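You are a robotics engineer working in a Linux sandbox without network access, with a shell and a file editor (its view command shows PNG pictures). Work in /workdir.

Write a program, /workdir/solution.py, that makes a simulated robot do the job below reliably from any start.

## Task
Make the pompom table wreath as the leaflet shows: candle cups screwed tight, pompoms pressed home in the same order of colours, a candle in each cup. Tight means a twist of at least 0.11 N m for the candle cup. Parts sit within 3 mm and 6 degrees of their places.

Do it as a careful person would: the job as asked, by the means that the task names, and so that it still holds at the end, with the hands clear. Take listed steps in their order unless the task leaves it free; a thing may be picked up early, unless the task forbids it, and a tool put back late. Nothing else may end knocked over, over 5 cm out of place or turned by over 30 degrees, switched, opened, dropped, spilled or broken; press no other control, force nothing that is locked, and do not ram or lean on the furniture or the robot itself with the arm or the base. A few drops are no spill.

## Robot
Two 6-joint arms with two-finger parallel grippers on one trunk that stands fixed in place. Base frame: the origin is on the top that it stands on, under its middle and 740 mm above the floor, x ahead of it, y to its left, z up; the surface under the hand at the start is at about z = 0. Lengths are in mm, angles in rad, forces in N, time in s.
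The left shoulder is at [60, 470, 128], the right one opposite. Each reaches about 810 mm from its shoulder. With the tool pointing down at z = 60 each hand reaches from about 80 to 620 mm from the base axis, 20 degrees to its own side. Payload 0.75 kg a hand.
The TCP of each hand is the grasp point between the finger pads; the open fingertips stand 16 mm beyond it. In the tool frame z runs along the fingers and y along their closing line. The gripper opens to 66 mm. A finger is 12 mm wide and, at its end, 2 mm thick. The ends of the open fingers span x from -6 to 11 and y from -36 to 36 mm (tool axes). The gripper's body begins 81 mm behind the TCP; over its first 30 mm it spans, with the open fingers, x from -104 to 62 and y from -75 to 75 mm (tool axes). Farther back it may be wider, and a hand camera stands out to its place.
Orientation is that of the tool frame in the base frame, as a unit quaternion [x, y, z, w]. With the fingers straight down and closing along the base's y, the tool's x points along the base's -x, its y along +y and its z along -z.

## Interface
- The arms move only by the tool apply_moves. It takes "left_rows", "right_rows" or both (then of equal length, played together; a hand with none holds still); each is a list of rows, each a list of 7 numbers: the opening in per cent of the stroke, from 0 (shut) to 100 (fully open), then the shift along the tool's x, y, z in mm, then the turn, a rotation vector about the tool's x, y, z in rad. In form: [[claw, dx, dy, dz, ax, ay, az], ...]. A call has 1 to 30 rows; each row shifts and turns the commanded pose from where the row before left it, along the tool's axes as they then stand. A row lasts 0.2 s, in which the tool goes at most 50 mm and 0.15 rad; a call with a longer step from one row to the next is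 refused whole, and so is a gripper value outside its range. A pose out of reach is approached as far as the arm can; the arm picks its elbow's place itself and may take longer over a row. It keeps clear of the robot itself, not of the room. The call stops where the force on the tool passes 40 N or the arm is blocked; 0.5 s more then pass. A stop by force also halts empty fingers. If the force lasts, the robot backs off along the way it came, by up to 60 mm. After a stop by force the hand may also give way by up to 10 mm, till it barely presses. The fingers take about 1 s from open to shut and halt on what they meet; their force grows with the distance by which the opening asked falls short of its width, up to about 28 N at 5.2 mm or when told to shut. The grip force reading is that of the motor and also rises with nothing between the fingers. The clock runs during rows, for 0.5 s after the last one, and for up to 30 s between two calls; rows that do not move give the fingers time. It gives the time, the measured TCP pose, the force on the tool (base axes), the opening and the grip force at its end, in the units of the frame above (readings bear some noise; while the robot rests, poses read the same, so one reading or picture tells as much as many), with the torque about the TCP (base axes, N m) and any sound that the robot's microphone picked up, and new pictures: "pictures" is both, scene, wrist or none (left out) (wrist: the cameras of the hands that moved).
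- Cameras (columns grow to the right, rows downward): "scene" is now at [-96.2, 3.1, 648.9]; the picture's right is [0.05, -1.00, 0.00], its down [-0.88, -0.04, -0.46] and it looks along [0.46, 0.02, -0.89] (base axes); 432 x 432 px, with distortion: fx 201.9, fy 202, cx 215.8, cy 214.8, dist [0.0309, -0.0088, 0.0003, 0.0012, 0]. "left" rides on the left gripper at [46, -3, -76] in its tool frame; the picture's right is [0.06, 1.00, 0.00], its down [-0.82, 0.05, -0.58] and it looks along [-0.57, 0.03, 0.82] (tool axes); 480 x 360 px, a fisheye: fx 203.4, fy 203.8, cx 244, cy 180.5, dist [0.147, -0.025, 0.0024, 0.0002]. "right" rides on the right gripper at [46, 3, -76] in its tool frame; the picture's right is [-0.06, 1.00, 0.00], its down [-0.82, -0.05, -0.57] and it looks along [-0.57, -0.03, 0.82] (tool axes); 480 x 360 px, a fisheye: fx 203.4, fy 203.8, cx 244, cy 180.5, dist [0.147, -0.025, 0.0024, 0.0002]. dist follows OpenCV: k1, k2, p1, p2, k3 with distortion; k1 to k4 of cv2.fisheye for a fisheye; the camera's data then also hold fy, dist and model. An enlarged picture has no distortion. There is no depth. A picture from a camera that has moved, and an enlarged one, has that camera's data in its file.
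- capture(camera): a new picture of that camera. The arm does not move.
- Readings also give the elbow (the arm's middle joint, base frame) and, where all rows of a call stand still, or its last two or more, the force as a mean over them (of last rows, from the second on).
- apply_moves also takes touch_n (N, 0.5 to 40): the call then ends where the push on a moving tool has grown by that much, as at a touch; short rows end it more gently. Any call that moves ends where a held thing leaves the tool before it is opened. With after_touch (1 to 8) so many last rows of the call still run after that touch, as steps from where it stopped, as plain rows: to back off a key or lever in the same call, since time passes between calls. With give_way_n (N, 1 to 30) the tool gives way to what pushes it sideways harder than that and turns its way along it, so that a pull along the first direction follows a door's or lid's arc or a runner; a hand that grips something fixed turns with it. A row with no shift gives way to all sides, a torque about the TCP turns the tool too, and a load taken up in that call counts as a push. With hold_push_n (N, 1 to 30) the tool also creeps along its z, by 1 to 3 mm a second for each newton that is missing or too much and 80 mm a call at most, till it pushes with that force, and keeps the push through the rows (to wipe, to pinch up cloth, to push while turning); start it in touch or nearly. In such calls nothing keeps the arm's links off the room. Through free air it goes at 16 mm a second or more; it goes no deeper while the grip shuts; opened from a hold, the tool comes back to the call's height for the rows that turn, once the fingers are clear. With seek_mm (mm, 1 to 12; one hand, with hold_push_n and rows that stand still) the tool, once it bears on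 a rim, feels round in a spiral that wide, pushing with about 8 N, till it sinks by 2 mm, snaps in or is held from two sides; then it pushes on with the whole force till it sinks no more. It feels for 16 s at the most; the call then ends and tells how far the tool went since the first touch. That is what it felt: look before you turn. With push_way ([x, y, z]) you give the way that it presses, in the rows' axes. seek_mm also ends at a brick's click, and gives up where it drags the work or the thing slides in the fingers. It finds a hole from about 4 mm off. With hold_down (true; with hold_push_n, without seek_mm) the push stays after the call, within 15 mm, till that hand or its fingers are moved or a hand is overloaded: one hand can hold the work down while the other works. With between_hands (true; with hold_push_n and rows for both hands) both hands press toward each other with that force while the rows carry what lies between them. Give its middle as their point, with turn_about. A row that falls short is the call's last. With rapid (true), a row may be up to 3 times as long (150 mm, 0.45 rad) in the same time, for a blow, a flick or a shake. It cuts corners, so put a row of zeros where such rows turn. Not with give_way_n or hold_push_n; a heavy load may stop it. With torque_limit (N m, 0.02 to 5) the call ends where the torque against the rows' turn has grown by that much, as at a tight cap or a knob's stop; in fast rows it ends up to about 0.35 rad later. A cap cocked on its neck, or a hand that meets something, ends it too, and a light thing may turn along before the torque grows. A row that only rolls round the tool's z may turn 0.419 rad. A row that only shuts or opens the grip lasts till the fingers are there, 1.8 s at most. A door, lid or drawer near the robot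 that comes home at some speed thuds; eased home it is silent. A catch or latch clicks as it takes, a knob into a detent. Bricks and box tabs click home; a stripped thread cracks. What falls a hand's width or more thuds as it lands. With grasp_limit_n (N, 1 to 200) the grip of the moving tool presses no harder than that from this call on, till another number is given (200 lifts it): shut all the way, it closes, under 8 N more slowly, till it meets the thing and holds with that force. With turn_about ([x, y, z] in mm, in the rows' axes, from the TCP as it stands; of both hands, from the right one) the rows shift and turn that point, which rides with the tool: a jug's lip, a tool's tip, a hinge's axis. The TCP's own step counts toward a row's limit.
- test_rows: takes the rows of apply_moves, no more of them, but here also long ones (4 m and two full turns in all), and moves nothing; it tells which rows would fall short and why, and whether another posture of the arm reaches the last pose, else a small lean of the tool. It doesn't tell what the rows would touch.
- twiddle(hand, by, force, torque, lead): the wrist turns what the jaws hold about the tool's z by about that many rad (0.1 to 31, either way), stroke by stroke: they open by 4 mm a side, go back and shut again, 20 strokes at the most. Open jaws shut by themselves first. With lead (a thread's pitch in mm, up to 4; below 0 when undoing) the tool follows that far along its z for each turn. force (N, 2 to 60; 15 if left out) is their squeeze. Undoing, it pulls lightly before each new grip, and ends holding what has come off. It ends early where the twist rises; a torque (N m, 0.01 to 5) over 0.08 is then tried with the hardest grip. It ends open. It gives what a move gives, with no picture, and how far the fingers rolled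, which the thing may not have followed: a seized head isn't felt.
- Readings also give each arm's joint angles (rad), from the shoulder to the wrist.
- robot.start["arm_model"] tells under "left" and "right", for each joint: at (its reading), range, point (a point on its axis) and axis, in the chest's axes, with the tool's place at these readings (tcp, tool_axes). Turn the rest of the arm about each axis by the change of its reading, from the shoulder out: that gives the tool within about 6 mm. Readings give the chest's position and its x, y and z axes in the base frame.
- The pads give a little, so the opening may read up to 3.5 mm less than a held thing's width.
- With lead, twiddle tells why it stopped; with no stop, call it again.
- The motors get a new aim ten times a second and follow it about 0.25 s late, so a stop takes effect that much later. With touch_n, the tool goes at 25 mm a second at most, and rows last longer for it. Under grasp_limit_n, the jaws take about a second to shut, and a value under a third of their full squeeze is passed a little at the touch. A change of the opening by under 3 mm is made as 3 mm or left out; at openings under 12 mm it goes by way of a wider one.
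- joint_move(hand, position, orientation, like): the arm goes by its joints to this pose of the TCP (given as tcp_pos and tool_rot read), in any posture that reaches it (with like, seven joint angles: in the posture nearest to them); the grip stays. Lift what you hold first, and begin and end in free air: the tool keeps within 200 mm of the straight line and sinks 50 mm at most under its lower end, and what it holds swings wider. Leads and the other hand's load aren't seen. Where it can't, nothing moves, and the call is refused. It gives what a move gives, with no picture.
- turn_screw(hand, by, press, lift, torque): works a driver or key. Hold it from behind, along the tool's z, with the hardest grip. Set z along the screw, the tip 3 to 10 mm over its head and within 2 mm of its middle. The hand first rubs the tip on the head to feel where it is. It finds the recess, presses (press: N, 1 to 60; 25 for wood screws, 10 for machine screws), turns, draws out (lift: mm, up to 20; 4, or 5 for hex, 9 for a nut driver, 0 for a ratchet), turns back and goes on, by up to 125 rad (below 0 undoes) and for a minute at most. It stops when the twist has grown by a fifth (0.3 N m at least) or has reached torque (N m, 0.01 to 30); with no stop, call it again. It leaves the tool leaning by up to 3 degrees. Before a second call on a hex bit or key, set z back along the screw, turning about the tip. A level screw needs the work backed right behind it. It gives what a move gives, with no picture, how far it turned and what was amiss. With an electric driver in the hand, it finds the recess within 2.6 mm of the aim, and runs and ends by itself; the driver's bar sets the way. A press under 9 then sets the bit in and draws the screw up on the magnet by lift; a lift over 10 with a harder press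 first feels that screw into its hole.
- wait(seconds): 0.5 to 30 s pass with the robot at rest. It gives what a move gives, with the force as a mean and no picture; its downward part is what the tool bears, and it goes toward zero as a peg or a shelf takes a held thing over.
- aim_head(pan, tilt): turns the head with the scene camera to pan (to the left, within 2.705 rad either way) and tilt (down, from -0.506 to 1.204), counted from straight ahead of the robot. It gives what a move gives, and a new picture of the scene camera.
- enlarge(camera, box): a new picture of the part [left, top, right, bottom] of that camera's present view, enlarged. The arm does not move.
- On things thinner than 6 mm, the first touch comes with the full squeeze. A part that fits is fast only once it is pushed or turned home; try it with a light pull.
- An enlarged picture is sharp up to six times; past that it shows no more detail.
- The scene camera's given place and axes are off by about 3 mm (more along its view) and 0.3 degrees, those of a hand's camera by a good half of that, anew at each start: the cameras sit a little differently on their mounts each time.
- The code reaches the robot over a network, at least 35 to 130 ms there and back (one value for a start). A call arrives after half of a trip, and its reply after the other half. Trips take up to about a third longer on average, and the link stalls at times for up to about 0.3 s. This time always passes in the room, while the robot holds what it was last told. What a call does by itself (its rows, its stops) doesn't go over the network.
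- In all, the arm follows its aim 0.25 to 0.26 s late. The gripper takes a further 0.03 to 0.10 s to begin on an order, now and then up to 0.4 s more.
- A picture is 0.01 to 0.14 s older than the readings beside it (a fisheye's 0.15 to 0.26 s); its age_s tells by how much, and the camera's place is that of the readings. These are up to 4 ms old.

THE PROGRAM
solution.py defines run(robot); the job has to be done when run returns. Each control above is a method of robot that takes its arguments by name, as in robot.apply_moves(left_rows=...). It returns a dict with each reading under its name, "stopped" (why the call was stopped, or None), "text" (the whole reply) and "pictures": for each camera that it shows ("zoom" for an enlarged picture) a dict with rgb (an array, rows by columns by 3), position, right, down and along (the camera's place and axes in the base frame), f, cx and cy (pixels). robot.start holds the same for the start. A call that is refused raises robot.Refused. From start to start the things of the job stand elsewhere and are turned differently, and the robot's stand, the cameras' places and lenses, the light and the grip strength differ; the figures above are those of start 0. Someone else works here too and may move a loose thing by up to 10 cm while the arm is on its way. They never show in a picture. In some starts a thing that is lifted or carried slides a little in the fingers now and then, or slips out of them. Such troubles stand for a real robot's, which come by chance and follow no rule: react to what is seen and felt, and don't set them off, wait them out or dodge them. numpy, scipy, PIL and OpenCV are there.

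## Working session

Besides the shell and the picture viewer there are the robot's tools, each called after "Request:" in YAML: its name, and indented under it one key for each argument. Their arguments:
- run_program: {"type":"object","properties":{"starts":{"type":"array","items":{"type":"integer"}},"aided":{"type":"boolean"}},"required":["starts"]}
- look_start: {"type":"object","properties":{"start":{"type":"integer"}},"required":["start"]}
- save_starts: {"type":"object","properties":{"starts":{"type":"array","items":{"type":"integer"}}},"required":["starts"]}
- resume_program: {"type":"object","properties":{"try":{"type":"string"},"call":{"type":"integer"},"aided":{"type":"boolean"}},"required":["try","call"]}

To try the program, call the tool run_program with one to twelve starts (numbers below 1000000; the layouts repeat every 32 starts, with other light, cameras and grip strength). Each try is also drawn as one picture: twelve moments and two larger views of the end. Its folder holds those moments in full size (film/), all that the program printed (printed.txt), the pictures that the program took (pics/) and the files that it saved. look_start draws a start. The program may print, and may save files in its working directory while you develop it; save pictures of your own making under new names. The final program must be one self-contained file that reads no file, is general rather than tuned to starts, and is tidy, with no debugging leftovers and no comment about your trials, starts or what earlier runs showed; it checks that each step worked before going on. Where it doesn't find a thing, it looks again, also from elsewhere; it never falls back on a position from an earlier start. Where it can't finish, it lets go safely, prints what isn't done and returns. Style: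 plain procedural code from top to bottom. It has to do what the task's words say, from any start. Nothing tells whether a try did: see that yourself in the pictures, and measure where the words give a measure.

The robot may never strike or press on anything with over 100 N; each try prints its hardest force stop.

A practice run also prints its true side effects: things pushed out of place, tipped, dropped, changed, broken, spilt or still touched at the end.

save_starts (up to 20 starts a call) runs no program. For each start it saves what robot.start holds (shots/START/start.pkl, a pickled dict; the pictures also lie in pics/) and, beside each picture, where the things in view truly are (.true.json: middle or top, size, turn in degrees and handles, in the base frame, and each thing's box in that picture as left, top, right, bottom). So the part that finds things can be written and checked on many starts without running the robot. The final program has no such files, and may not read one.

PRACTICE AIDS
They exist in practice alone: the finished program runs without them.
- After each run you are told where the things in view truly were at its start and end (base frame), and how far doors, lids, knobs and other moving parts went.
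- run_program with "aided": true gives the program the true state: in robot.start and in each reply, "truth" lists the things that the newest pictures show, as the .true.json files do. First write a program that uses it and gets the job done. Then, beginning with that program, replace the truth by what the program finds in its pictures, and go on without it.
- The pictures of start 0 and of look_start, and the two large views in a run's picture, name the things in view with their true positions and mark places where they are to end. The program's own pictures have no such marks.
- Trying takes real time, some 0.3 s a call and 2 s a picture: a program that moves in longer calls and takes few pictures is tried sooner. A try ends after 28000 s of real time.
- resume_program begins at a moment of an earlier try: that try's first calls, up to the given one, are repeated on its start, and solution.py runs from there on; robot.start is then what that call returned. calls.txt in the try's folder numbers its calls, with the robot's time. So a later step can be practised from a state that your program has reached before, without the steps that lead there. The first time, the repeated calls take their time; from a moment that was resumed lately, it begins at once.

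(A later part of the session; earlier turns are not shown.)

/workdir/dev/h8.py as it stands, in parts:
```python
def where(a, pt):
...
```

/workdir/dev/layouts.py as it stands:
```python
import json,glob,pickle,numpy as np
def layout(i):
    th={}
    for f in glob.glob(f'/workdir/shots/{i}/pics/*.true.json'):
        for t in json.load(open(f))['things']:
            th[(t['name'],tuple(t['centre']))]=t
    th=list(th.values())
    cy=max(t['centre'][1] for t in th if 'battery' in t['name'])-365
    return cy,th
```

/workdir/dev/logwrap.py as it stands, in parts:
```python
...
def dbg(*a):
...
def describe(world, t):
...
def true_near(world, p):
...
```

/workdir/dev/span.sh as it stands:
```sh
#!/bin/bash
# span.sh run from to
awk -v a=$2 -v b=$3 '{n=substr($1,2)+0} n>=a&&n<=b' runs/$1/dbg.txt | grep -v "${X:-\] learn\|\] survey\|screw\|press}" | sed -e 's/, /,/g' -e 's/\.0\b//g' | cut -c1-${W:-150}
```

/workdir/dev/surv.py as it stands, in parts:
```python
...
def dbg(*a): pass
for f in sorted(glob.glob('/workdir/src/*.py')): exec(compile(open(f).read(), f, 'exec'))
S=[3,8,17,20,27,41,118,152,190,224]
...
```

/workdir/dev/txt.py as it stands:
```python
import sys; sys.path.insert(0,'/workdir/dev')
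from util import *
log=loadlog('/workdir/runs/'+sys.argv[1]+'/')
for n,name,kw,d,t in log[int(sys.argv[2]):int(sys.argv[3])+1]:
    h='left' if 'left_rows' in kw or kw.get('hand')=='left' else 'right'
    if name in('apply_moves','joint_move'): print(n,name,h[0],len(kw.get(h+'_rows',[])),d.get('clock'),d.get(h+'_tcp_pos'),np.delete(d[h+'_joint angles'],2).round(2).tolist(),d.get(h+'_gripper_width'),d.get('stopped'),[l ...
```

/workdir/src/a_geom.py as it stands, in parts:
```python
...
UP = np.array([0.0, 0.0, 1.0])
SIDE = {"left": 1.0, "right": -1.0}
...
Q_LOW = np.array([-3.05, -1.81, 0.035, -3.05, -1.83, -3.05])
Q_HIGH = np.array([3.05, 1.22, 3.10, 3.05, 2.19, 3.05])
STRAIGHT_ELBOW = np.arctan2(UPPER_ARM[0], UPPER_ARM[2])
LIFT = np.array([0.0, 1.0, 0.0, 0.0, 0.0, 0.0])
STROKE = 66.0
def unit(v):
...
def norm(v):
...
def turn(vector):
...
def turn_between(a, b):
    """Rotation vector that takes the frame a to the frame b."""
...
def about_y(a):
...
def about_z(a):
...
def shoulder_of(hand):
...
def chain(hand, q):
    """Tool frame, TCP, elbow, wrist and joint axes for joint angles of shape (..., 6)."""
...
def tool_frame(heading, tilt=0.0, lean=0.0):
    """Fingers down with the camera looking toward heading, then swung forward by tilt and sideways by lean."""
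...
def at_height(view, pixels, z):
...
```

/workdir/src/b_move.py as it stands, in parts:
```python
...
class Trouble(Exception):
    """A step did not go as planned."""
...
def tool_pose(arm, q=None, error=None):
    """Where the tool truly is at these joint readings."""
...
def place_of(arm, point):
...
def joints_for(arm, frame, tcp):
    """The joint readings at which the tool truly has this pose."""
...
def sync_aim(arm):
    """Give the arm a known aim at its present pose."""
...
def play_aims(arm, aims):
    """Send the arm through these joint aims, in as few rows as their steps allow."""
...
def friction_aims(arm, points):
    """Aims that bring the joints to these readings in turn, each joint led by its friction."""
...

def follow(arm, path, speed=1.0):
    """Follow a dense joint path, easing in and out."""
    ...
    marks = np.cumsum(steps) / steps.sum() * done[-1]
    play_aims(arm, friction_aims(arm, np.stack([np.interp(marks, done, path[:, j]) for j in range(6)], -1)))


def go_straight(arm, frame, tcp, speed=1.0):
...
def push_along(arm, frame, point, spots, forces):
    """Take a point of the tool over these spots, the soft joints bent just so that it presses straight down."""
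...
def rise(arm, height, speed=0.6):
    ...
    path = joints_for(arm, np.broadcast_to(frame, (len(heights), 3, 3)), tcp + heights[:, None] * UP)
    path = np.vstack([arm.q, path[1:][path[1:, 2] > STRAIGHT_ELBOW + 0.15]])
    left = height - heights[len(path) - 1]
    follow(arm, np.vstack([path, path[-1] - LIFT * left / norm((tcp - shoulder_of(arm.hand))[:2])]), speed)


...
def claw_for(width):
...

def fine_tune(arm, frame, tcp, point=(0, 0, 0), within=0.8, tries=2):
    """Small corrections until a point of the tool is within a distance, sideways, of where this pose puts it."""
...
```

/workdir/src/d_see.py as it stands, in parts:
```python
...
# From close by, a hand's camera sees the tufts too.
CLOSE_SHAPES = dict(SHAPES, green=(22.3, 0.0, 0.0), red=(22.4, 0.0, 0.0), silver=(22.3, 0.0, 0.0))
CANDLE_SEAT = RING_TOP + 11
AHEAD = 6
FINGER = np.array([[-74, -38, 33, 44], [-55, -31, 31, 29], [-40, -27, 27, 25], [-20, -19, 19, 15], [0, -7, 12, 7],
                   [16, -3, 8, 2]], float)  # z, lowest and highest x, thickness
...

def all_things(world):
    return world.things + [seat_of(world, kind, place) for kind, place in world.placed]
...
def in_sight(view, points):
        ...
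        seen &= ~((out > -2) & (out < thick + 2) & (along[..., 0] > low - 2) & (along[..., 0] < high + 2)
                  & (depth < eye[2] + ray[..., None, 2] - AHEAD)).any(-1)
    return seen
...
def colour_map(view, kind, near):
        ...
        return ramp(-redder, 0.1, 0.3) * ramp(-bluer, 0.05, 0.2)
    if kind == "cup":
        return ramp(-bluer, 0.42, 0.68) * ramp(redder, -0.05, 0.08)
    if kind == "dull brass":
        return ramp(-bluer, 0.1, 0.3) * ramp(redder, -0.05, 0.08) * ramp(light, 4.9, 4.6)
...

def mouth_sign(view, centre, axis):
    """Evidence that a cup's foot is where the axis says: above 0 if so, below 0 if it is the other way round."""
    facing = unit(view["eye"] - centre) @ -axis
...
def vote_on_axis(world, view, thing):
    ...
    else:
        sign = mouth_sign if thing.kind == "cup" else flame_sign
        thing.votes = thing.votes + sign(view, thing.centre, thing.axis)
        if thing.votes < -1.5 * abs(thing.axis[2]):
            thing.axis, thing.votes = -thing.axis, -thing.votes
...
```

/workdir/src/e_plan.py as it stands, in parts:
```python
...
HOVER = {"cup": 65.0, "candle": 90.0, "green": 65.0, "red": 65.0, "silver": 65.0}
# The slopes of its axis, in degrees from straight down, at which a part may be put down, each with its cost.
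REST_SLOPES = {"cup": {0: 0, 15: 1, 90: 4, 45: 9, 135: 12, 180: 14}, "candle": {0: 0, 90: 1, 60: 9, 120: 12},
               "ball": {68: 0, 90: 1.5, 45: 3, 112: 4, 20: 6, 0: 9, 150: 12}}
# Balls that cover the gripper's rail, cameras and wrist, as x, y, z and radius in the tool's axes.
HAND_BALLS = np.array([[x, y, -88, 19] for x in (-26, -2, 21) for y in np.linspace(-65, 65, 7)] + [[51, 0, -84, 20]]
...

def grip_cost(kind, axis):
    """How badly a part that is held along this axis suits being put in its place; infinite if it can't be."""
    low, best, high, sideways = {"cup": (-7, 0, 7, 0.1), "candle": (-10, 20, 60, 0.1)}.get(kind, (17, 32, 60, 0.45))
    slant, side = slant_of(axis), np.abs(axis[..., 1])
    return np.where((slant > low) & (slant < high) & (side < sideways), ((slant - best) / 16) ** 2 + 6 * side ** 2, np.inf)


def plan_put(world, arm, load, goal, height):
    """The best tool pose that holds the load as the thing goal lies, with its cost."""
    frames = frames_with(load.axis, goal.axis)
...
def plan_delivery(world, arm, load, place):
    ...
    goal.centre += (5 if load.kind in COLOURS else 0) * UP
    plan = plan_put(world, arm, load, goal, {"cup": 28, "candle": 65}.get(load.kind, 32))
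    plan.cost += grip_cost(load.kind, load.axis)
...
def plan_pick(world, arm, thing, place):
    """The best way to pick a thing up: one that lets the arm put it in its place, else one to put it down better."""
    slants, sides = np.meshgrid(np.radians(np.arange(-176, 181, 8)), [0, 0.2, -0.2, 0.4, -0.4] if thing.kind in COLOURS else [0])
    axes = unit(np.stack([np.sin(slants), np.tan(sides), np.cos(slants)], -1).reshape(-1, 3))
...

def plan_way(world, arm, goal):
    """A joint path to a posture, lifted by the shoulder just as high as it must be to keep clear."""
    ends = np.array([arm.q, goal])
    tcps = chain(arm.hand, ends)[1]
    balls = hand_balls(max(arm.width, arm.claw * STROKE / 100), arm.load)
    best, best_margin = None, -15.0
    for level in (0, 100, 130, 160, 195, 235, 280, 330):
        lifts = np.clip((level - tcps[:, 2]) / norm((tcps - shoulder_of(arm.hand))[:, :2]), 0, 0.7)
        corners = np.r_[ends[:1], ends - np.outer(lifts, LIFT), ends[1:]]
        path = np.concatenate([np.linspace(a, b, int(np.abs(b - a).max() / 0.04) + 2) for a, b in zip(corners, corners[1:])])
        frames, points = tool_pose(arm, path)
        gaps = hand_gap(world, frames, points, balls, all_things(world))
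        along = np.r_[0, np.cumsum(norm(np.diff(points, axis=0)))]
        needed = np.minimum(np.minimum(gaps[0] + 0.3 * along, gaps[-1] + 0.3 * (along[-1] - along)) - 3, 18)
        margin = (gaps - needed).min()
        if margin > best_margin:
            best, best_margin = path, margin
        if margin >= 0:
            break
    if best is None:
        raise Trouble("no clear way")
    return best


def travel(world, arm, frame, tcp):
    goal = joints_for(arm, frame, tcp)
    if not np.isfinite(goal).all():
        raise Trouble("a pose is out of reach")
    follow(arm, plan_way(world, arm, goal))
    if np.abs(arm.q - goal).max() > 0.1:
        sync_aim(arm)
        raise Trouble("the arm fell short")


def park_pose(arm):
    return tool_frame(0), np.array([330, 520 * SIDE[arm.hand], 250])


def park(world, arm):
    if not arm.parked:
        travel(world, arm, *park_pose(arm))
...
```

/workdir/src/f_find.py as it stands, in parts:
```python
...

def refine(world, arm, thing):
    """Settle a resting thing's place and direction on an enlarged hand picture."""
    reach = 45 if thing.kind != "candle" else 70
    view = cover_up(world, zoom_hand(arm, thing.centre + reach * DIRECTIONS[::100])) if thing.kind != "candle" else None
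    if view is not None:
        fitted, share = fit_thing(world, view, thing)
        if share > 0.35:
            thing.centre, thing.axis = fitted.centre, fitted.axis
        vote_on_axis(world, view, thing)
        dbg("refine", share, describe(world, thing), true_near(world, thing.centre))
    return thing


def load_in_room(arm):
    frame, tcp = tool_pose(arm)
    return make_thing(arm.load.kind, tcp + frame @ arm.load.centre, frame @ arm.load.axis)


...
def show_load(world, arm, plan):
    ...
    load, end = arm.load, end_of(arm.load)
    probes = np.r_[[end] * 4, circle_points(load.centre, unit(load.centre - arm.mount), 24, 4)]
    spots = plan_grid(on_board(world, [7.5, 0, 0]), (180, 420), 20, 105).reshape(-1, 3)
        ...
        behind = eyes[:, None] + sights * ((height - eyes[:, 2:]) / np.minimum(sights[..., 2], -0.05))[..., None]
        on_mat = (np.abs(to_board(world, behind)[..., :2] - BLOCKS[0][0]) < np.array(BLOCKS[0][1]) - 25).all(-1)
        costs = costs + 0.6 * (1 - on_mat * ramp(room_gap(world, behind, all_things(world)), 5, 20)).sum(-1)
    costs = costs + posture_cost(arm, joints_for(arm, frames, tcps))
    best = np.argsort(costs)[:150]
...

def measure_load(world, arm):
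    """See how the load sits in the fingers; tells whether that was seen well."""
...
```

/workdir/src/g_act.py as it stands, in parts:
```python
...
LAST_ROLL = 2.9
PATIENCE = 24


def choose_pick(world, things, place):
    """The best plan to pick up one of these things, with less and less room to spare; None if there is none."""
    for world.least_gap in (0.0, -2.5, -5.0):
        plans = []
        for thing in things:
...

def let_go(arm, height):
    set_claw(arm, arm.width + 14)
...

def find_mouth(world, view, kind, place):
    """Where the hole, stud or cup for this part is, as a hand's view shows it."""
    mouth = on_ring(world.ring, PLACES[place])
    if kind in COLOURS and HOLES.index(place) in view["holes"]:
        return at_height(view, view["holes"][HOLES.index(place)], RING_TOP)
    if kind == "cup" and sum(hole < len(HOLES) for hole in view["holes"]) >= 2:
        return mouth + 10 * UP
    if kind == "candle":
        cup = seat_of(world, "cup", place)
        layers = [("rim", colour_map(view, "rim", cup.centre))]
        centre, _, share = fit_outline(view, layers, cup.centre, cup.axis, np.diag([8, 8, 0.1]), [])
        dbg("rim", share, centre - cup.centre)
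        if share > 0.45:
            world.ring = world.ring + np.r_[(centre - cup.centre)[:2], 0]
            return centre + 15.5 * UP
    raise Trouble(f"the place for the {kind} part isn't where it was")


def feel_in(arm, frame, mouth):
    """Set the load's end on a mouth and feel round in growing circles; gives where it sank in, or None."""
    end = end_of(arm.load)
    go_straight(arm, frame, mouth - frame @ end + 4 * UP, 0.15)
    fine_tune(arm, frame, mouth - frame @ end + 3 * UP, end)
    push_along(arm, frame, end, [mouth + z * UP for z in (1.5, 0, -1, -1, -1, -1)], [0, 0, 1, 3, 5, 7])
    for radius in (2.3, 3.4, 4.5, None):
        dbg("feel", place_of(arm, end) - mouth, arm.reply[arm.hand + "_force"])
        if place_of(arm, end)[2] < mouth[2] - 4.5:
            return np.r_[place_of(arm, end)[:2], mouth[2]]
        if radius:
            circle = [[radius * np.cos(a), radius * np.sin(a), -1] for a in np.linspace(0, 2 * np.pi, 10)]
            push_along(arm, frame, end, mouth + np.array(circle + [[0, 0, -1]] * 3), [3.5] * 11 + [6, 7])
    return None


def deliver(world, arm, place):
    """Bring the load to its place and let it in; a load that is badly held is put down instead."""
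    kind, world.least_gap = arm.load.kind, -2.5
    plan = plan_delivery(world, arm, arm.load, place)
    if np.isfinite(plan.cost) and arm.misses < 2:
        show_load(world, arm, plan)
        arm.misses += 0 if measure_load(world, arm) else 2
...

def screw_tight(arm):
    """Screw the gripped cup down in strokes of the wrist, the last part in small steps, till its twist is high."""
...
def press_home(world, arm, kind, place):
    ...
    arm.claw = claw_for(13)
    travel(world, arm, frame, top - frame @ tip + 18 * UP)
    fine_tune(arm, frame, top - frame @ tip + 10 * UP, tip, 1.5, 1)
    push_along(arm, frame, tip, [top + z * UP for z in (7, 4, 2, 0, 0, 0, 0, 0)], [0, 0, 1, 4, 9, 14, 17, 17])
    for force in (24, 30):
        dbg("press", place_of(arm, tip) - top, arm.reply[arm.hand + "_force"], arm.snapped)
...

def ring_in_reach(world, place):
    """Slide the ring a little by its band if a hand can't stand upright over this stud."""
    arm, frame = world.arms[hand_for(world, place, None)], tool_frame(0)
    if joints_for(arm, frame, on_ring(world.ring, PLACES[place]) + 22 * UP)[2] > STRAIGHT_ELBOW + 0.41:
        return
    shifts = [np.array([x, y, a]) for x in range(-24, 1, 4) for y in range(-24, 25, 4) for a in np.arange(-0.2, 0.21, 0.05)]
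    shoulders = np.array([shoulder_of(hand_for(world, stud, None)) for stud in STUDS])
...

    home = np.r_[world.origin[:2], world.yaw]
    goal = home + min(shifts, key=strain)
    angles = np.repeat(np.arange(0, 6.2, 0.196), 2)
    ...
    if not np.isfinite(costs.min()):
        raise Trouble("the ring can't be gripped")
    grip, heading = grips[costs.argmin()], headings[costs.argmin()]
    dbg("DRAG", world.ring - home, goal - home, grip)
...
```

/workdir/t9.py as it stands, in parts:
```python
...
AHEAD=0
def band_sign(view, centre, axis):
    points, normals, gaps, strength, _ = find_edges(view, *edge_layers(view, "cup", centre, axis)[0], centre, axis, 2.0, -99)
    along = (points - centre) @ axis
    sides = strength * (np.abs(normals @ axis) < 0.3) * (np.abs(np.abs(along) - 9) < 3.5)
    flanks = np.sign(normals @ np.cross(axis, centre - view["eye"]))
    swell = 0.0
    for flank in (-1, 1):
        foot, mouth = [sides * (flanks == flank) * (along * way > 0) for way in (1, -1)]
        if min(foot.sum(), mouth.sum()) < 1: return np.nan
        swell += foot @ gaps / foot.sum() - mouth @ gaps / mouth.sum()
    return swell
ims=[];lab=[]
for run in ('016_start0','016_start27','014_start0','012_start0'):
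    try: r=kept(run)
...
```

View /workdir/v/m.png

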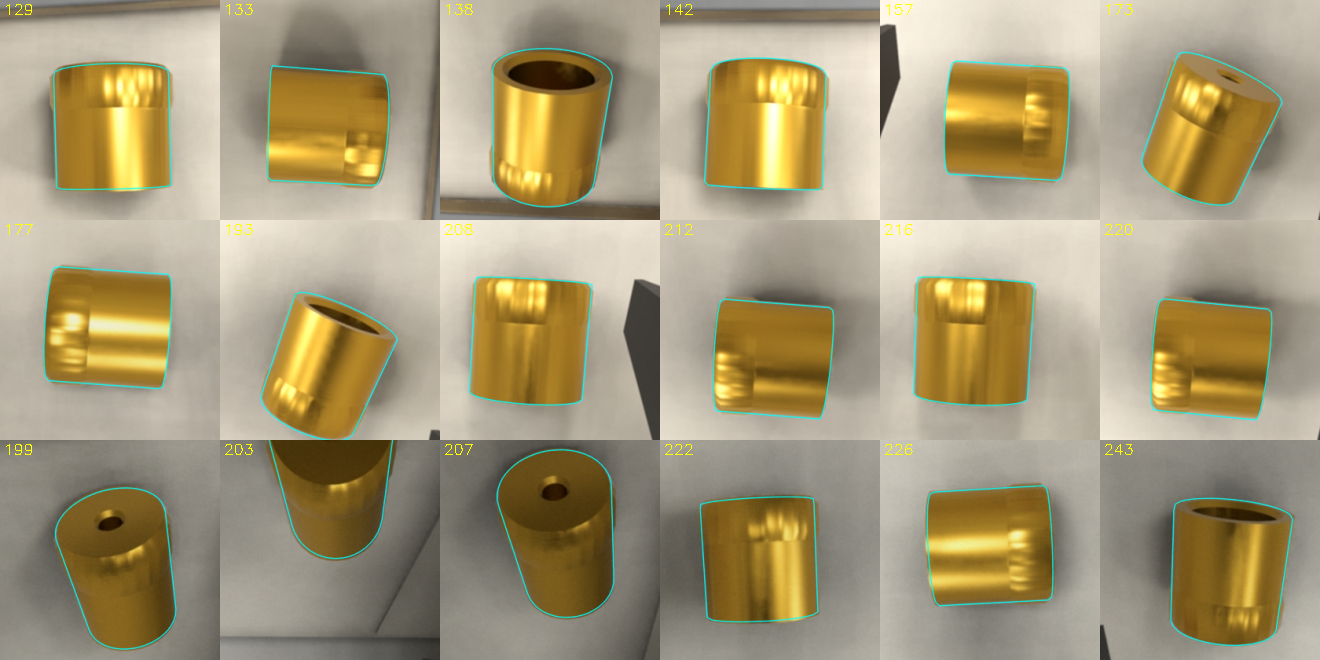

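```bash
cd /workdir && cat runs/016_start*/dbg.txt | grep "\] press" | awk '{gsub(/[\[\],]/,""); if(!s[$1 $3]++) printf "%.1f%s ", $5, ($9=="True"?"":"N")}' | cut -c1-600; echo; cat runs/016_start*/dbg.txt | grep "\] stands" | awk '{gsub(/[\[\],]/,""); printf "%.0f/%.0f ", sqrt($4*$4+$5*$5), $6}' | cut -c1-500; echo;  X='survey\|screw\|learn\|refine\|feel' W=110 dev/span.sh 016_start3 452 466; python dev/txt.py 016_start3 460 467 | cut -c1-150; grep -n "PICK\|TROUBLE" runs/016_start16/dbg.txt | tail -8 | cut -c1-120
```

```text
1.6 0.3 0.5 2.2 1.2 0.0 1.1 0.3 0.6 1.5 0.7 0.6 0.1 -0.1 0.1 0.6 0.9 0.7 0.8 0.1 0.6 0.6 0.3 -0.0 1.2 1.2 1.1 1.2 1.4 0.0 1.1 1.2 1.3 0.5 0.2 1.3 0.4 0.3 -0.3 -0.6 0.6 1.1 1.2 0.0 -0.1 1.5 -0.2 0.0 -0.5 -1.1 -0.6N -1.5 -1.3 -0.4 0.2 0.6 -0.2 0.2 -0.1 -0.1 -0.0 -0.8 -0.9 1.5 1.0 0.9 1.1 

2/-0 1/1 1/4 2/1 1/3 2/-0 3/-0 1/2 1/4 2/0 2/4 3/-0 4/-1 2/0 3/0 1/2 0/2 2/1 1/4 2/0 1/1 1/4 2/0 0/3 2/0 1/2 1/5 3/-0 10/-1 1/2 0/3 2/0 1/2 1/2 2/1 2/-0 3/0 3/-1 1/1 2/1 4/-1 1/1 0/3 2/0 1/4 2/-0 0/2 3/3 2/1 2/3 2/1 3/1 3/3 2/0 0/0 2/1 2/3 3/-0 1/2 1/4 2/0 1/4 2/0 2/1 0/4 3/-1 1/3 3/1 

[452] press [-0.12,2.46,0.6] [-2.1,-0.7,20.6] True
[452] press [-0.12,2.46,0.6] [-2.1,-0.7,20.6] True
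[453] FASTENED green 11 True 617.5
[453] PICK right gre(-120.4,-423.5,30.3 T99/93 c1.8) 4.37 True 48 0
[463] grip 38.9 True 48 [1.19,0.34,-1.94]
[465] TROUBLE no clear way
460 apply_moves r 6 631.9 [269.0, -456.1, 31.9] [-0.62, 0.09, 2.53, 0.8, 1.18, 0.58] 57.1 None []
461 apply_moves r 2 632.8 [271.3, -458.0, 30.6] [-0.62, 0.08, 2.53, 0.8, 1.16, 0.58] 57.1 None []
462 apply_moves r 2 633.8 [271.2, -458.0, 30.6] [-0.62, 0.08, 2.53, 0.8, 1.16, 0.58] 57.1 None []
463 apply_moves r 1 635.4 [270.9, -457.8, 30.6] [-0.62, 0.08, 2.53, 0.8, 1.16, 0.58] 38.9 None []
464 apply_moves r 5 637.0 [269.1, -455.7, 57.2] [-0.62, -0.02, 2.52, 0.78, 1.25, 0.67] 38.9 None []
465 apply_moves r 4 638.3 [267.0, -452.0, 91.3] [-0.61, -0.14, 2.5, 0.76, 1.36, 0.78] 38.9 None []
466 apply_moves r 1 639.5 [267.0, -452.1, 91.6] [-0.61, -0.14, 2.5, 0.75, 1.36, 0.78] 38.9 None []
467 apply_moves r 10 642.1 [262.3, -448.7, 180.1] [-0.61, -0.36, 2.34, 0.74, 1.64, 1.02] 38.9 None []
244:[499] TROUBLE the green part can't be gripped where it lies
247:[513] PICK left gre(-147.6,398.0,30.1 T96/123 c2.0) 38.112 False 96.0 0.0
250:[517] TROUBLE the green part can't be gripped where it lies
253:[531] PICK left gre(-147.7,397.9,30.4 T96/123 c2.0) 42.129 False 96.0 0.0
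256:[535] TROUBLE the green part can't be gripped where it lies
259:[549] PICK left gre(-147.7,397.8,30.5 T96/123 c2.0) 46.131 False 96.0 0.0
262:[553] TROUBLE the green part can't be gripped where it lies
265:[567] PICK left gre(-147.5,398.0,30.1 T96/123 c2.0) 50.117 False 96.0 0.0
```

```bash
cd /workdir && python - <<'E'
def sub(p, old, new, count=1):
    s=open(p).read(); assert old in s, (p, old[:60]); open(p,'w').write(s.replace(old,new,count))
def between(p, start, end, new):
    s=open(p).read(); i=s.index(start); j=s.index(end,i) if end else len(s); open(p,'w').write(s[:i]+new+s[j:])
B='src/b_move.py'
sub(B,'''def follow(arm, path, speed=1.0):''','''def pass_through(arm, points, trust):
    """Bring the joints to these readings in turn; a share of the miss at the end is put down to the aim."""
    aims = friction_aims(arm, points)
    play_aims(arm, aims)
    arm.aim = chain(arm.hand, aims[-1] + trust * np.clip(arm.q - points[-1], -0.012, 0.012))[:2]


def follow(arm, path, speed=1.0):''')
sub(B,'''    play_aims(arm, friction_aims(arm, np.stack([np.interp(marks, done, path[:, j]) for j in range(6)], -1)))''',
'''    pass_through(arm, np.stack([np.interp(marks, done, path[:, j]) for j in range(6)], -1), 0.4)''')
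sub(B,'''    path = np.vstack([arm.q, path[1:][path[1:, 2] > STRAIGHT_ELBOW + 0.15]])
''','''    fine = ((path > Q_LOW + 0.05) & (path < Q_HIGH - 0.05)).all(1) & (path[:, 2] > STRAIGHT_ELBOW + 0.15)
    path = np.vstack([arm.q, path[1:][np.cumprod(fine[1:]) > 0]])
''')
between(B,'def fine_tune(',None,'''def close_in(arm, frame, tcp, point=(0, 0, 0), within=0.7):
    """Come down to a pose from just above it, each joint the same way every time, till a point of the tool lands well."""
    goal, above = [joints_for(arm, frame, tcp + z * UP) for z in (0, 3)]
    way = np.where(goal > above, 1, -1) * np.maximum(np.abs(goal - above), 0.005)
    for _ in range(3):
        pass_through(arm, goal - np.outer([1, 1, 0.5, 0.15, 0], way), 1.0)
        miss = tcp + frame @ point - place_of(arm, point)
        dbg("close", miss, (arm.q - goal) * 1000)
        if norm(miss[:2]) < within and abs(miss[2]) < 1.3:
            return


''')
D='src/d_see.py'
sub(D,'AHEAD = 6\n','')
sub(D,' - AHEAD)).any(-1)',')).any(-1)')
sub(D,'green=(22.3, 0.0, 0.0), red=(22.4, 0.0, 0.0), silver=(22.3, 0.0, 0.0))','green=(22.05, 0.0, 0.0), red=(22.1, 0.0, 0.0), silver=(22.55, 0.0, 0.0))')
sub(D,'''def mouth_sign(view, centre, axis):
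''','''def band_sign(view, centre, axis):
    """Evidence that a lying cup's foot, which has a slightly wider band, is where the axis says."""
    points, normals, gaps, strength, _ = find_edges(view, *edge_layers(view, "cup", centre, axis)[0], centre, axis, 2.0, -99)
    along, flanks = (points - centre) @ axis, normals @ np.cross(axis, centre - view["eye"])
    sides = strength * (np.abs(normals @ axis) < 0.3) * (np.abs(np.abs(along) - 9) < 3.5)
    weights = np.array([sides * (flank * flanks > 0) * (way * along > 0) for flank in (1, -1) for way in (1, -1)])
    if weights.sum(1).min() < 1 or abs(axis[2]) > 0.5 or view["f"] < 2.5 * norm(centre - view["eye"]):
        return 0.0
    return np.clip(weights @ gaps / weights.sum(1) @ [1, -1, 1, -1], -1.2, 1.2)


def mouth_sign(view, centre, axis):
''')
sub(D,'''        sign = mouth_sign if thing.kind == "cup" else flame_sign
        thing.votes = thing.votes + sign(view, thing.centre, thing.axis)
''','''        signs = (mouth_sign, band_sign) if thing.kind == "cup" else (flame_sign,)
        thing.votes = 0.6 * thing.votes + sum(sign(view, thing.centre, thing.axis) for sign in signs)
''')
sub(D,'if thing.votes < -1.5 * abs(thing.axis[2]):','if thing.votes < -1.2 * abs(thing.axis[2]):')
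P='src/e_plan.py'
between(P,'def grip_cost(','def plan_put(','''def grip_cost(kind, axis):
    """How badly a part that is held along this axis suits being put in its place; infinite if it can't be."""
    low, best, high, sideways = {"cup": (-7, 0, 7, 0.1), "candle": (-10, 20, 60, 0.1)}.get(kind, (21, 33, 60, 0.45))
    slant, side = slant_of(axis), np.abs(axis[..., 1])
    off = (slant - best) / np.where((slant < best) & (kind in COLOURS), 6, 16)
    return np.where((slant > low) & (slant < high) & (side < sideways), off ** 2 + 6 * side ** 2, np.inf)


''')
sub(P,'[0, 0.2, -0.2, 0.4, -0.4] if thing.kind in COLOURS else [0])','SIDEWAYS if thing.kind in COLOURS else [0])')
sub(P,'''# Balls that cover the gripper's rail''','''# The angles by which a gripped pompom's peg may point out of the fingers' middle plane.
SIDEWAYS = [0, 0.2, -0.2, 0.4, -0.4, 0.65, -0.65]
# Balls that cover the gripper's rail''')
between(P,'def plan_way(','def park_pose(','''def plan_way(world, arm, goal):
    """A joint path to a posture, lifted by the shoulder just as high as it must be to keep clear, and its margin."""
    ends = np.array([arm.q, goal])
    tcps = chain(arm.hand, ends)[1]
    balls = hand_balls(max(arm.width, arm.claw * STROKE / 100), arm.load)
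    best = None, -np.inf
    for level in (0, 100, 130, 160, 195, 235, 280, 330):
        lifts = np.clip((level - tcps[:, 2]) / norm((tcps - shoulder_of(arm.hand))[:, :2]), 0, 0.7)
        corners = np.r_[ends[:1], ends - np.outer(lifts, LIFT), ends[1:]]
        path = np.concatenate([np.linspace(a, b, int(np.abs(b - a).max() / 0.04) + 2) for a, b in zip(corners, corners[1:])])
        frames, points = tool_pose(arm, path)
        gaps = hand_gap(world, frames, points, balls, all_things(world))
        along = np.r_[0, np.cumsum(norm(np.diff(points, axis=0)))]
        needed = np.minimum(np.minimum(gaps[0] + 0.3 * along, gaps[-1] + 0.3 * (along[-1] - along)) - 3, 18)
        if (gaps - needed).min() > best[1]:
            best = path, (gaps - needed).min()
        if best[1] >= 0:
            break
    return best


def travel(world, arm, frame, tcp):
    """Go to a pose by a clear way. Where there is none from here, rise first; where the arm falls short, go again."""
    goal = joints_for(arm, frame, tcp)
    if not np.isfinite(goal).all():
        raise Trouble("a pose is out of reach")
    for least in (-8, -12, -15):
        path, margin = plan_way(world, arm, goal)
        if margin < least:
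            dbg("way", margin)
            rise(arm, 45)
            continue
        follow(arm, path)
        if np.abs(arm.q - goal).max() < 0.1:
            return
        dbg("short", arm.q, goal)
        sync_aim(arm)
    raise Trouble("the arm finds no way to a pose")


''')
F='src/f_find.py'
between(F,'def refine(','def load_in_room(','''def refine(world, arm, thing):
    """Settle a resting thing's place and direction on an enlarged hand picture. A lying cup looks nearly square."""
    if thing.kind == "candle":
        return thing
    view = cover_up(world, zoom_hand(arm, thing.centre + 45 * DIRECTIONS[::100]))
    turns = about_z(np.arange(4 if thing.kind == "cup" and abs(thing.axis[2]) < 0.5 else 1) * np.pi / 2)
    fits = [fit_thing(world, view, make_thing(thing.kind, thing.centre, axis)) for axis in turns @ thing.axis]
    fitted, share = max(fits, key=lambda fit: fit[1] + (len(fits) > 1 and 0.15 * band_sign(view, fit[0].centre, fit[0].axis)))
    if share > 0.35:
        thing.votes = thing.votes * (fitted.axis @ thing.axis > 0.8)
        thing.centre, thing.axis = fitted.centre, fitted.axis
    vote_on_axis(world, view, thing)
    dbg("refine", share, describe(world, thing), true_near(world, thing.centre))
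    return thing


''')
sub(F,'''    probes = np.r_[[end] * 4, circle_points(load.centre, unit(load.centre - arm.mount), 24, 4)]''',
'''    probes = np.r_[[end] * 8, circle_points(load.centre, unit(load.centre - arm.mount), 25, 8)]''')
sub(F,'''        on_mat = (np.abs(to_board(world, behind)[..., :2] - BLOCKS[0][0]) < np.array(BLOCKS[0][1]) - 25).all(-1)
        costs = costs + 0.6 * (1 - on_mat * ramp(room_gap(world, behind, all_things(world)), 5, 20)).sum(-1)
''','''        local = to_board(world, behind)[..., :2]
        on_mat = (np.abs(local - BLOCKS[0][0]) < np.array(BLOCKS[0][1]) - 25).all(-1)
        costs = costs + 0.3 * (1 - on_mat * ramp(room_gap(world, behind, all_things(world)), 5, 20)).sum(-1)
        costs = costs + 1.5 * (load.kind == "silver") * (local[..., 0] > LEAFLET[0, 0]).any(-1)
''')
sub(F,'''def measure_load(world, arm):''','''def show_place(world, arm, plan, height):
    """Carry the load to a pose about this high over the planned one in which the hand's camera sees its place."""
    load, end = arm.load, end_of(arm.load)
    mouth, radius = plan.goal.centre * [1, 1, 0] + RING_TOP * UP, 9
    if load.kind == "candle":
        mouth, radius = mouth + 31 * UP, 15
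    moves = np.array([[x, y, z, back] for x in range(-40, 41, 20) for y in range(-40, 41, 20) for z in (0, 20, 45)
                      for back in (0, 0.17, 0.35, 0.55)])
    frames = plan.frame @ about_y(moves[:, 3])
    tcps = plan.tcp + plan.frame @ end + height * UP + moves[:, :3] - frames @ end
    probes, eyes = circle_points(mouth, UP, radius, 8), (tcps + frames @ arm.mount)[:, None]
    local = (probes - tcps[:, None]) @ frames
    seen = in_sight(dict(arm.lens, eye=arm.mount, frame=arm.mount_frame, tool=(np.eye(3), np.zeros(3), arm.width)), local)
    neighbours = [thing for thing in all_things(world) if 20 < norm((thing.centre - mouth)[:2]) < 130]
    for part in np.linspace(0.05, 0.8, 16):
        sight = local + part * (arm.mount - local)
        seen &= (thing_gap(load, sight) > 1.5) & (norm(sight - end) > 6)
        for thing in neighbours:
            seen &= thing_gap(thing, probes + part * (eyes - probes)) > 2
    seen &= unit(eyes - probes)[..., 2] > 0.45
    costs = norm(moves * [1, 1, 0.7, 80]) / 40 + posture_cost(arm, joints_for(arm, frames, tcps)) + 20 * (1 - seen.mean(1))
    costs = costs + 20 * ramp(hand_gap(world, frames, tcps, hand_balls(arm.width, load), all_things(world)), 8, 0) * moves.any(1)
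    best = costs.argmin()
    dbg("sight", moves[best], seen[best].mean(), costs[best])
    travel(world, arm, frames[best], tcps[best])


def measure_load(world, arm):''')
E
grep -n "fine_tune" src/*.py | cut -c1-120
```

```text
src/g_act.py:45:    fine_tune(arm, plan.frame, plan.tcp, plan.load.centre, 1.2)
src/g_act.py:116:    fine_tune(arm, frame, mouth - frame @ end + 3 * UP, end)
src/g_act.py:168:            fine_tune(arm, turn(np.cross(frame[:, 2], -UP)) @ frame, cup)
src/g_act.py:202:    fine_tune(arm, frame, top - frame @ tip + 10 * UP, tip, 1.5, 1)
```

```bash
cd /workdir && cat > dev/ed.py <<'E'
def sub(p, old, new, count=1):
    s=open(p).read(); assert old in s, (p, old[:60]); open(p,'w').write(s.replace(old,new,count))
def between(p, start, end, new):
    s=open(p).read(); i=s.index(start); j=s.index(end,i) if end else len(s); open(p,'w').write(s[:i]+new+s[j:])
A,B,C,D,P,F,G=['/workdir/src/'+x+'.py' for x in 'a_geom b_move c_calib d_see e_plan f_find g_act'.split()]
E
python - <<'E'
exec(open('dev/ed.py').read())
sub(F,'''    seen &= unit(eyes - probes)[..., 2] > 0.45
''','''    seen = (seen & (unit(eyes - probes)[..., 2] > 0.45)) | (load.kind == "cup")
''')
sub(G,'''PATIENCE = 24
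''','''PATIENCE = 24
# How far a part's end goes into its place by hand: all the way, far enough to stop, and at the least.
DEPTHS = {"cup": (7, 5.5, 5.5), "candle": (21, 16, 16), "ball": (11, 9, 6.5)}
# Where a peg is tried round a hole, and how it is rocked there: along the camera's line of sight and across it.
PECKS = 1.8 * np.array([[0, 0], [1, 0], [-1, 0], [0, 1], [0, -1], [2, 0], [-2, 0], [1, 1], [-1, -1], [1, -1], [-1, 1]])
ROCKS = np.array([[0, 0], [0, 0.11], [0, -0.11], [0.08, 0], [-0.08, 0]])
''')
between(G,'def choose_pick(','def let_go(','''def choose_pick(world, things, place, arms):
    """The best plan to pick up one of these things, with less and less room to spare; None if there is none."""
    for world.least_gap in (0.0, -2.5, -5.0):
        plans = []
        for thing in things:
            for arm in arms:
                if thing.centre[1] * SIDE[arm.hand] > -110:
                    plan = plan_pick(world, arm, thing, place)
                    plan.cost += 12 * (arm.hand != hand_for(world, place, arm.hand)) + 3 * (thing.clarity < 1.0)
                    plan.cost += 4 * sum(norm(thing.centre - spot) < 20 for spot in world.failures)
                    plans.append(plan)
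        best = min(plans, key=lambda plan: plan.cost, default=None)
        if best is not None and np.isfinite(best.cost):
            return best
    return None


def pick_up(world, plan, place):
    """Look from above till the plan suits what is seen, then go down, grip and lift."""
    arm, thing = take_turn(world, plan.arm.hand), plan.thing
    world.failures.append(thing.centre.copy())
    for _ in range(4):
        dbg("PICK", arm.hand, describe(world, thing), plan.cost, plan.direct, slant_of(plan.load.axis), plan.load.axis[1], world.least_gap)
        arm.claw = claw_for(OPENING[thing.kind] + world.least_gap)
        travel(world, arm, plan.frame, plan.tcp + HOVER[thing.kind] * UP)
        thing = look_again(world, arm, thing)
        plan = choose_pick(world, [thing], place, [arm])
        if plan is None:
            raise Trouble(f"the {thing.kind} part can't be gripped where it lies")
        hover = joints_for(arm, plan.frame, plan.tcp + HOVER[thing.kind] * UP)
        if np.abs(hover - arm.q).max() < 0.45 and norm((plan.tcp - tool_pose(arm)[1])[:2]) < 25:
            break
    arm.claw = claw_for(OPENING[thing.kind] + world.least_gap)
    if np.abs(hover - arm.q).max() > 0.02:
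        travel(world, arm, plan.frame, plan.tcp + HOVER[thing.kind] * UP)
    go_straight(arm, plan.frame, plan.tcp + 4 * UP, 0.4)
    close_in(arm, plan.frame, plan.tcp, plan.load.centre, 1.2)
    frame, tcp = tool_pose(arm)
    set_claw(arm, 0)
    dbg("grip", arm.width, plan.direct, slant_of(plan.load.axis), tcp - plan.tcp)
    if abs(arm.width - WIDTH[thing.kind]) > 4.5:
        raise Trouble(f"the grip missed the {thing.kind} part")
    rise(arm, 27, 0.25)
    dbg("lifted", tool_pose(arm)[1] - tcp)
    if tool_pose(arm)[1][2] < tcp[2] + 19:
        go_straight(arm, frame, tcp, 0.15)
        raise Trouble(f"the {thing.kind} part is stuck")
    forget(world, thing)
    arm.load = make_thing(thing.kind, frame.T @ (thing.centre - tcp) * [1, 0, 1], plan.load.axis)
    arm.misses = arm.blind = 0
    world.failures.pop()
    rise(arm, 35)


def in_the_way(world, kind, place):
    """The loose things that lie at a place on the ring."""
    return [thing for thing in world.things if thing_gap(thing, seat_of(world, kind, place).centre) < 19]


def fetch(world, kind, place):
    """Pick up a part of this kind, or first a thing that is in the way."""
    if missing(world, kind) > 0 and world.sweeps < 6:
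        world.sweeps += 1
        sweep(world, kind)
    wanted = in_the_way(world, kind, place) or [thing for thing in world.things if thing.kind == kind]
    neighbours = [thing for thing in world.things if any(0 < thing_gap(thing, other.centre) < 65 for other in wanted)]
    for things in (wanted, [thing for thing in neighbours if thing.kind != "candle"], neighbours):
        goal = place if all(thing.kind == kind for thing in things) else 0
        plan = choose_pick(world, things, goal, world.arms.values())
        if plan is not None:
            return pick_up(world, plan, goal)
    raise Trouble(f"no {kind} part is in reach")


''')
between(G,'def find_mouth(','def screw_tight(','''def find_mouth(world, view, kind, place):
    """Where the hole, stud or cup for this part is, as a hand's view shows it; None if it doesn't."""
    if kind in COLOURS and HOLES.index(place) in view["holes"]:
        return at_height(view, view["holes"][HOLES.index(place)], RING_TOP - CHAMFER) + CHAMFER * UP
    if kind == "cup" and sum(hole < len(HOLES) for hole in view["holes"]) >= 2:
        return mouth_of(world, kind, place)
    if kind == "candle":
        cup = seat_of(world, "cup", place)
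        layers = [("rim", colour_map(view, "rim", cup.centre))]
        centre, _, share = fit_outline(view, layers, cup.centre, cup.axis, np.diag([8, 8, 0.1]), [])
        dbg("rim", share, centre - cup.centre)
        if share > 0.45:
            world.ring = world.ring + np.r_[(centre - cup.centre)[:2], 0]
            return mouth_of(world, kind, place)
    return None


def depth_in(arm, mouth):
    return mouth[2] - place_of(arm, end_of(arm.load))[2]


def set_on(arm, frame, spot, force):
    """Lower the load's end onto a spot till it presses with this force or sinks in."""
    end = end_of(arm.load)
    close_in(arm, frame, spot - frame @ end + 4 * UP, end)
    push_along(arm, frame, end, [spot + z * UP for z in (2, 0.5, -1, -1, -1, -1)], force * np.array([0, 0, 0.15, 0.45, 0.75, 1]))
    dbg("feel", place_of(arm, end) - spot, arm.reply[arm.hand + "_force"])


def ease_in(arm, frame, mouth, swings):
    """Push the load's end on into a mouth, rocked by one swing after the other while it sticks; tells whether it is in."""
    end, (full, enough, least) = end_of(arm.load), DEPTHS.get(arm.load.kind, DEPTHS["ball"])
    spot = np.r_[place_of(arm, end)[:2], mouth[2]]
    for swing in swings:
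        before = -np.inf
        while before + 2 < depth_in(arm, mouth) < enough:
            before = depth_in(arm, mouth)
            depths = np.linspace(before, full if before > 4.5 else before + 4, 4)[[0, 1, 2, 3, 3, 3]]
            push_along(arm, turn(swing) @ frame, end, spot - np.outer(depths, UP), [2, 2, 3, 3, 4, 4])
            dbg("in", place_of(arm, end) - mouth, swing)
    return depth_in(arm, mouth) > least


def sticks_in(arm, frame, mouth):
    """Draw the load's end off a mouth. Where the ring comes along, set it down again and tell so."""
    end = end_of(arm.load)
    low = place_of(arm, end)
    push_along(arm, frame, end, np.linspace(low, np.r_[low[:2], mouth[2] + 11], 5), np.zeros(5))
    dbg("out", place_of(arm, end) - mouth)
    if depth_in(arm, mouth) < -6:
        return False
    push_along(arm, frame, end, np.linspace(place_of(arm, end), low - 3 * UP, 5), [0, 0, 2, 4, 4])
    return True


def circle_in(arm, frame, mouth):
    """Set a cup or candle on its mouth and feel round in growing circles; tells whether it went in."""
    set_on(arm, frame, mouth, 7)
    for radius in (2.3, 3.4, 4.5):
        if depth_in(arm, mouth) < 4.5:
            circle = [[radius * np.cos(a), radius * np.sin(a), -1] for a in np.linspace(0, 2 * np.pi, 10)]
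            push_along(arm, frame, end_of(arm.load), mouth + np.array(circle + [[0, 0, -1]] * 3), [3.5] * 11 + [6, 7])
            dbg("feel", place_of(arm, end_of(arm.load)) - mouth)
    return depth_in(arm, mouth) > 4.5 and ease_in(arm, frame, mouth, np.zeros((1, 3)))


def peck_in(arm, frame, mouth):
    """Try a pompom's peg on and round its hole, never dragging it over the wood; tells whether it went in."""
    ahead = unit(frame @ (end_of(arm.load) - arm.mount) * [1, 1, 0])
    ways, level, jams = np.array([ahead, np.cross(UP, ahead)]), 0.0, 0
    for peck in PECKS @ ways:
        set_on(arm, frame, mouth + peck, 5)
        if depth_in(arm, mouth) > level + 0.7:
            level, jams = min(depth_in(arm, mouth), 2.5), jams + 1
            if ease_in(arm, frame, mouth, ROCKS @ ways) or sticks_in(arm, frame, mouth):
                return True
            if jams == 2:
                break
        else:
            push_along(arm, frame, end_of(arm.load), [mouth + peck + z * UP for z in (1, 5)], [0, 0])
    return False


def deliver(world, arm, place):
    """Bring the load to its place and let it in; a load that is badly held is put down instead."""
    kind, world.least_gap = arm.load.kind, -2.5
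    plan = plan_delivery(world, arm, arm.load, place)
    if np.isfinite(plan.cost) and arm.misses < 3:
        show_load(world, arm, plan)
        if not measure_load(world, arm):
            arm.misses += 2
            return
        if kind == "cup" and np.isfinite(grip_cost(kind, arm.load.axis)):
            arm.load.axis = UP.copy()
        plan = plan_delivery(world, arm, arm.load, place)
    if not np.isfinite(plan.cost) or arm.misses >= 3 or in_the_way(world, kind, place):
        return put_down(world, arm, place)
    dbg("DELIVER", arm.hand, kind, place, plan.cost)
    show_place(world, arm, plan)
    mouth = find_mouth(world, look(world, arm), kind, place)
    if mouth is None:
        arm.blind += 1
        if arm.blind == 1:
            raise Trouble(f"the place for the {kind} part isn't where it was")
        mouth = mouth_of(world, kind, place)
    dbg("mouth", mouth - on_ring(world.ring, PLACES[place]), describe(world, load_in_room(arm)), true_near(world, load_in_room(arm).centre), plan.frame[:2, 0])
    tcp = mouth - plan.frame @ end_of(arm.load)
    if norm((tcp - tool_pose(arm)[1])[:2]) > 7 or norm(turn_between(tool_pose(arm)[0], plan.frame)) > 0.1:
        travel(world, arm, plan.frame, tcp + 24 * UP)
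    go_straight(arm, plan.frame, tcp + 7 * UP, 0.15)
    arm.snapped, arm.misses = False, arm.misses + 2
    ring_touched(world)
    if (peck_in if kind in COLOURS else circle_in)(arm, plan.frame, mouth):
        world.placed[kind, place], arm.load = arm, None
        return fasten(world, kind, place, True)
    rise(arm, 28, 0.15)
    rise(arm, 25)


''')
sub(G,"fine_tune(arm, turn(np.cross(frame[:, 2], -UP)) @ frame, cup)","close_in(arm, turn(np.cross(frame[:, 2], -UP)) @ frame, cup, within=1.0)")
sub(G,'''    travel(world, arm, frame, top - frame @ tip + 18 * UP)
    fine_tune(arm, frame, top - frame @ tip + 10 * UP, tip, 1.5, 1)
    push_along(arm, frame, tip, [top + z * UP for z in (7, 4, 2, 0, 0, 0, 0, 0)], [0, 0, 1, 4, 9, 14, 17, 17])
''','''    lean = (centre - seat.centre) * [1, 1, 0] * ramp(norm((centre - seat.centre)[:2]), 2, 5)
    travel(world, arm, frame, top + lean - frame @ tip + 18 * UP)
    close_in(arm, frame, top + lean - frame @ tip + 10 * UP, tip, 1.5)
    push_along(arm, frame, tip, top + np.outer([7, 4, 2, 0, 0, 0, 0, 0], UP) + np.outer([1, 1, 1, 0.6, 0.2, 0, 0, 0], lean),
               [0, 0, 1, 4, 9, 14, 17, 17])
''')
sub(G,'''def ring_in_reach(world, place):
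    """Slide the ring a little by its band if a hand can't stand upright over this stud."""
    arm, frame = world.arms[hand_for(world, place, None)], tool_frame(0)
    if joints_for(arm, frame, on_ring(world.ring, PLACES[place]) + 22 * UP)[2] > STRAIGHT_ELBOW + 0.41:
        return
''','''def ring_in_reach(world, kind, place):
    """Slide the ring by its band if it has strayed, or a little if a hand can't stand upright over this stud."""
    arm, home = world.arms[hand_for(world, place, "left")], np.r_[world.origin[:2], world.yaw]
    upright = joints_for(arm, tool_frame(0), on_ring(world.ring, PLACES[place]) + 22 * UP)[2] > STRAIGHT_ELBOW + 0.41
    if norm((world.ring - home) * [1, 1, 120]) < 48 and (upright or kind != "cup"):
        return
''')
sub(G,'''    home = np.r_[world.origin[:2], world.yaw]
    goal = home''','''    goal = home''')
sub(G,'''        raise Trouble("the ring can't be gripped")
''','''        return
''')
sub(G,'''        if kind == "cup":
            ring_in_reach(world, place)
''','''        ring_in_reach(world, kind, place)
''')
sub(D,'''def all_things(world):''','''def mouth_of(world, kind, place):
    """Where the end of a part first meets its stud, hole or cup."""
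    return on_ring(world.ring, PLACES[place]) + {"cup": 10, "candle": 31}.get(kind, 0) * UP


def all_things(world):''')
between(F,'def show_place(','    moves = np.array','''def show_place(world, arm, plan, place):
    """Carry the load to a pose over the planned one in which the hand's camera sees its place."""
    load, end = arm.load, end_of(arm.load)
    mouth, radius = mouth_of(world, load.kind, place), 15 if load.kind == "candle" else 9
''')
sub(F,"plan.frame @ end + height * UP + moves","plan.frame @ end + DESCENT[load.kind] * UP + moves")
sub(G,"show_place(world, arm, plan)","show_place(world, arm, plan, place)")
sub(P,'{"cup": 28, "candle": 65}.get(load.kind, 32))','DESCENT[load.kind])')
sub(P,'''# The slopes of its axis''','''DESCENT = {"cup": 28.0, "candle": 65.0, "green": 32.0, "red": 32.0, "silver": 32.0}
# The slopes of its axis''')
E
cat t3.py | head -40 | cut -c1-170
```

```text
# static planner test
exec(open('dev/surv.py').read())
from layouts import layout
import time,sys
def keep(*a): pass
def mkarm(h): return SimpleNamespace(hand=h,error=np.zeros(24),q=solve_joints(h,tool_frame(0),np.array([330,520*SIDE[h],250.])),parked=True,load=None,width=66,claw=100)
rng=np.random.default_rng(0)
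for i in map(int,sys.argv[1:]):
    cy,th=layout(i)
    w=SimpleNamespace(origin=np.array([384,cy,0.]),yaw=0.,ring=np.array([384,cy,0.]),placed=set(),things=[],least_gap=0.)
    if cy>50: w.ring+=[-15,-20,-0.15]
    for t in th:
        T=np.radians(t['tilt']); az=np.radians(t['yaw']+90); d=np.array([np.sin(T)*np.cos(az),np.sin(T)*np.sin(az),-np.cos(T)]); c=np.array(t['centre'])
        w.things.append(make_thing('green',c-8*d,d) if 'pompom' in t['name'] else make_thing('cup',c,d) if 'cup' in t['name'] else make_thing('candle',c-9.5*UP,d))
    arms={h:mkarm(h) for h in SIDE}; out=[]; t0=time.time()
    for kind,places in STEPS.items():
        for place in sorted(places,key=lambda p:-abs(PLACES[p,1])):
            k='green' if kind in COLOURS else kind
            c=[t for t in w.things if t.kind==k]
            if not c:
                w.placed.add((kind,place)); h=hand_for(w,place,'left'); w.placed.remove((kind,place))
                out.append('s%.0f'%plan_delivery(w,arms[h],make_thing(kind,[2.5,0,3],[.53,0,.848]),place).cost); w.placed.add((kind,place)); continue
            c2=[t for t in c if t.centre[1]*PLACES[place,1]>=-1e-3] or c
            t=c2[0]; a=arms['left' if t.centre[1]>0 else 'right']
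            p=plan_pick(w,a,t,place)
            if not np.isfinite(p.cost):
                w.least_gap=-4; p=plan_pick(w,a,t,place); w.least_gap=0; out.append(f'!!{kind}{t.centre.round()-w.origin}')
            out.append(f'{k[:2]}{p.cost:.0f}'+('' if getattr(p,'direct',1) else '*'))
            w.things=[x for x in w.things if x is not t]; w.placed.add((kind,place))
    print(i,f'{time.time()-t0:.0f}s',*out)
```

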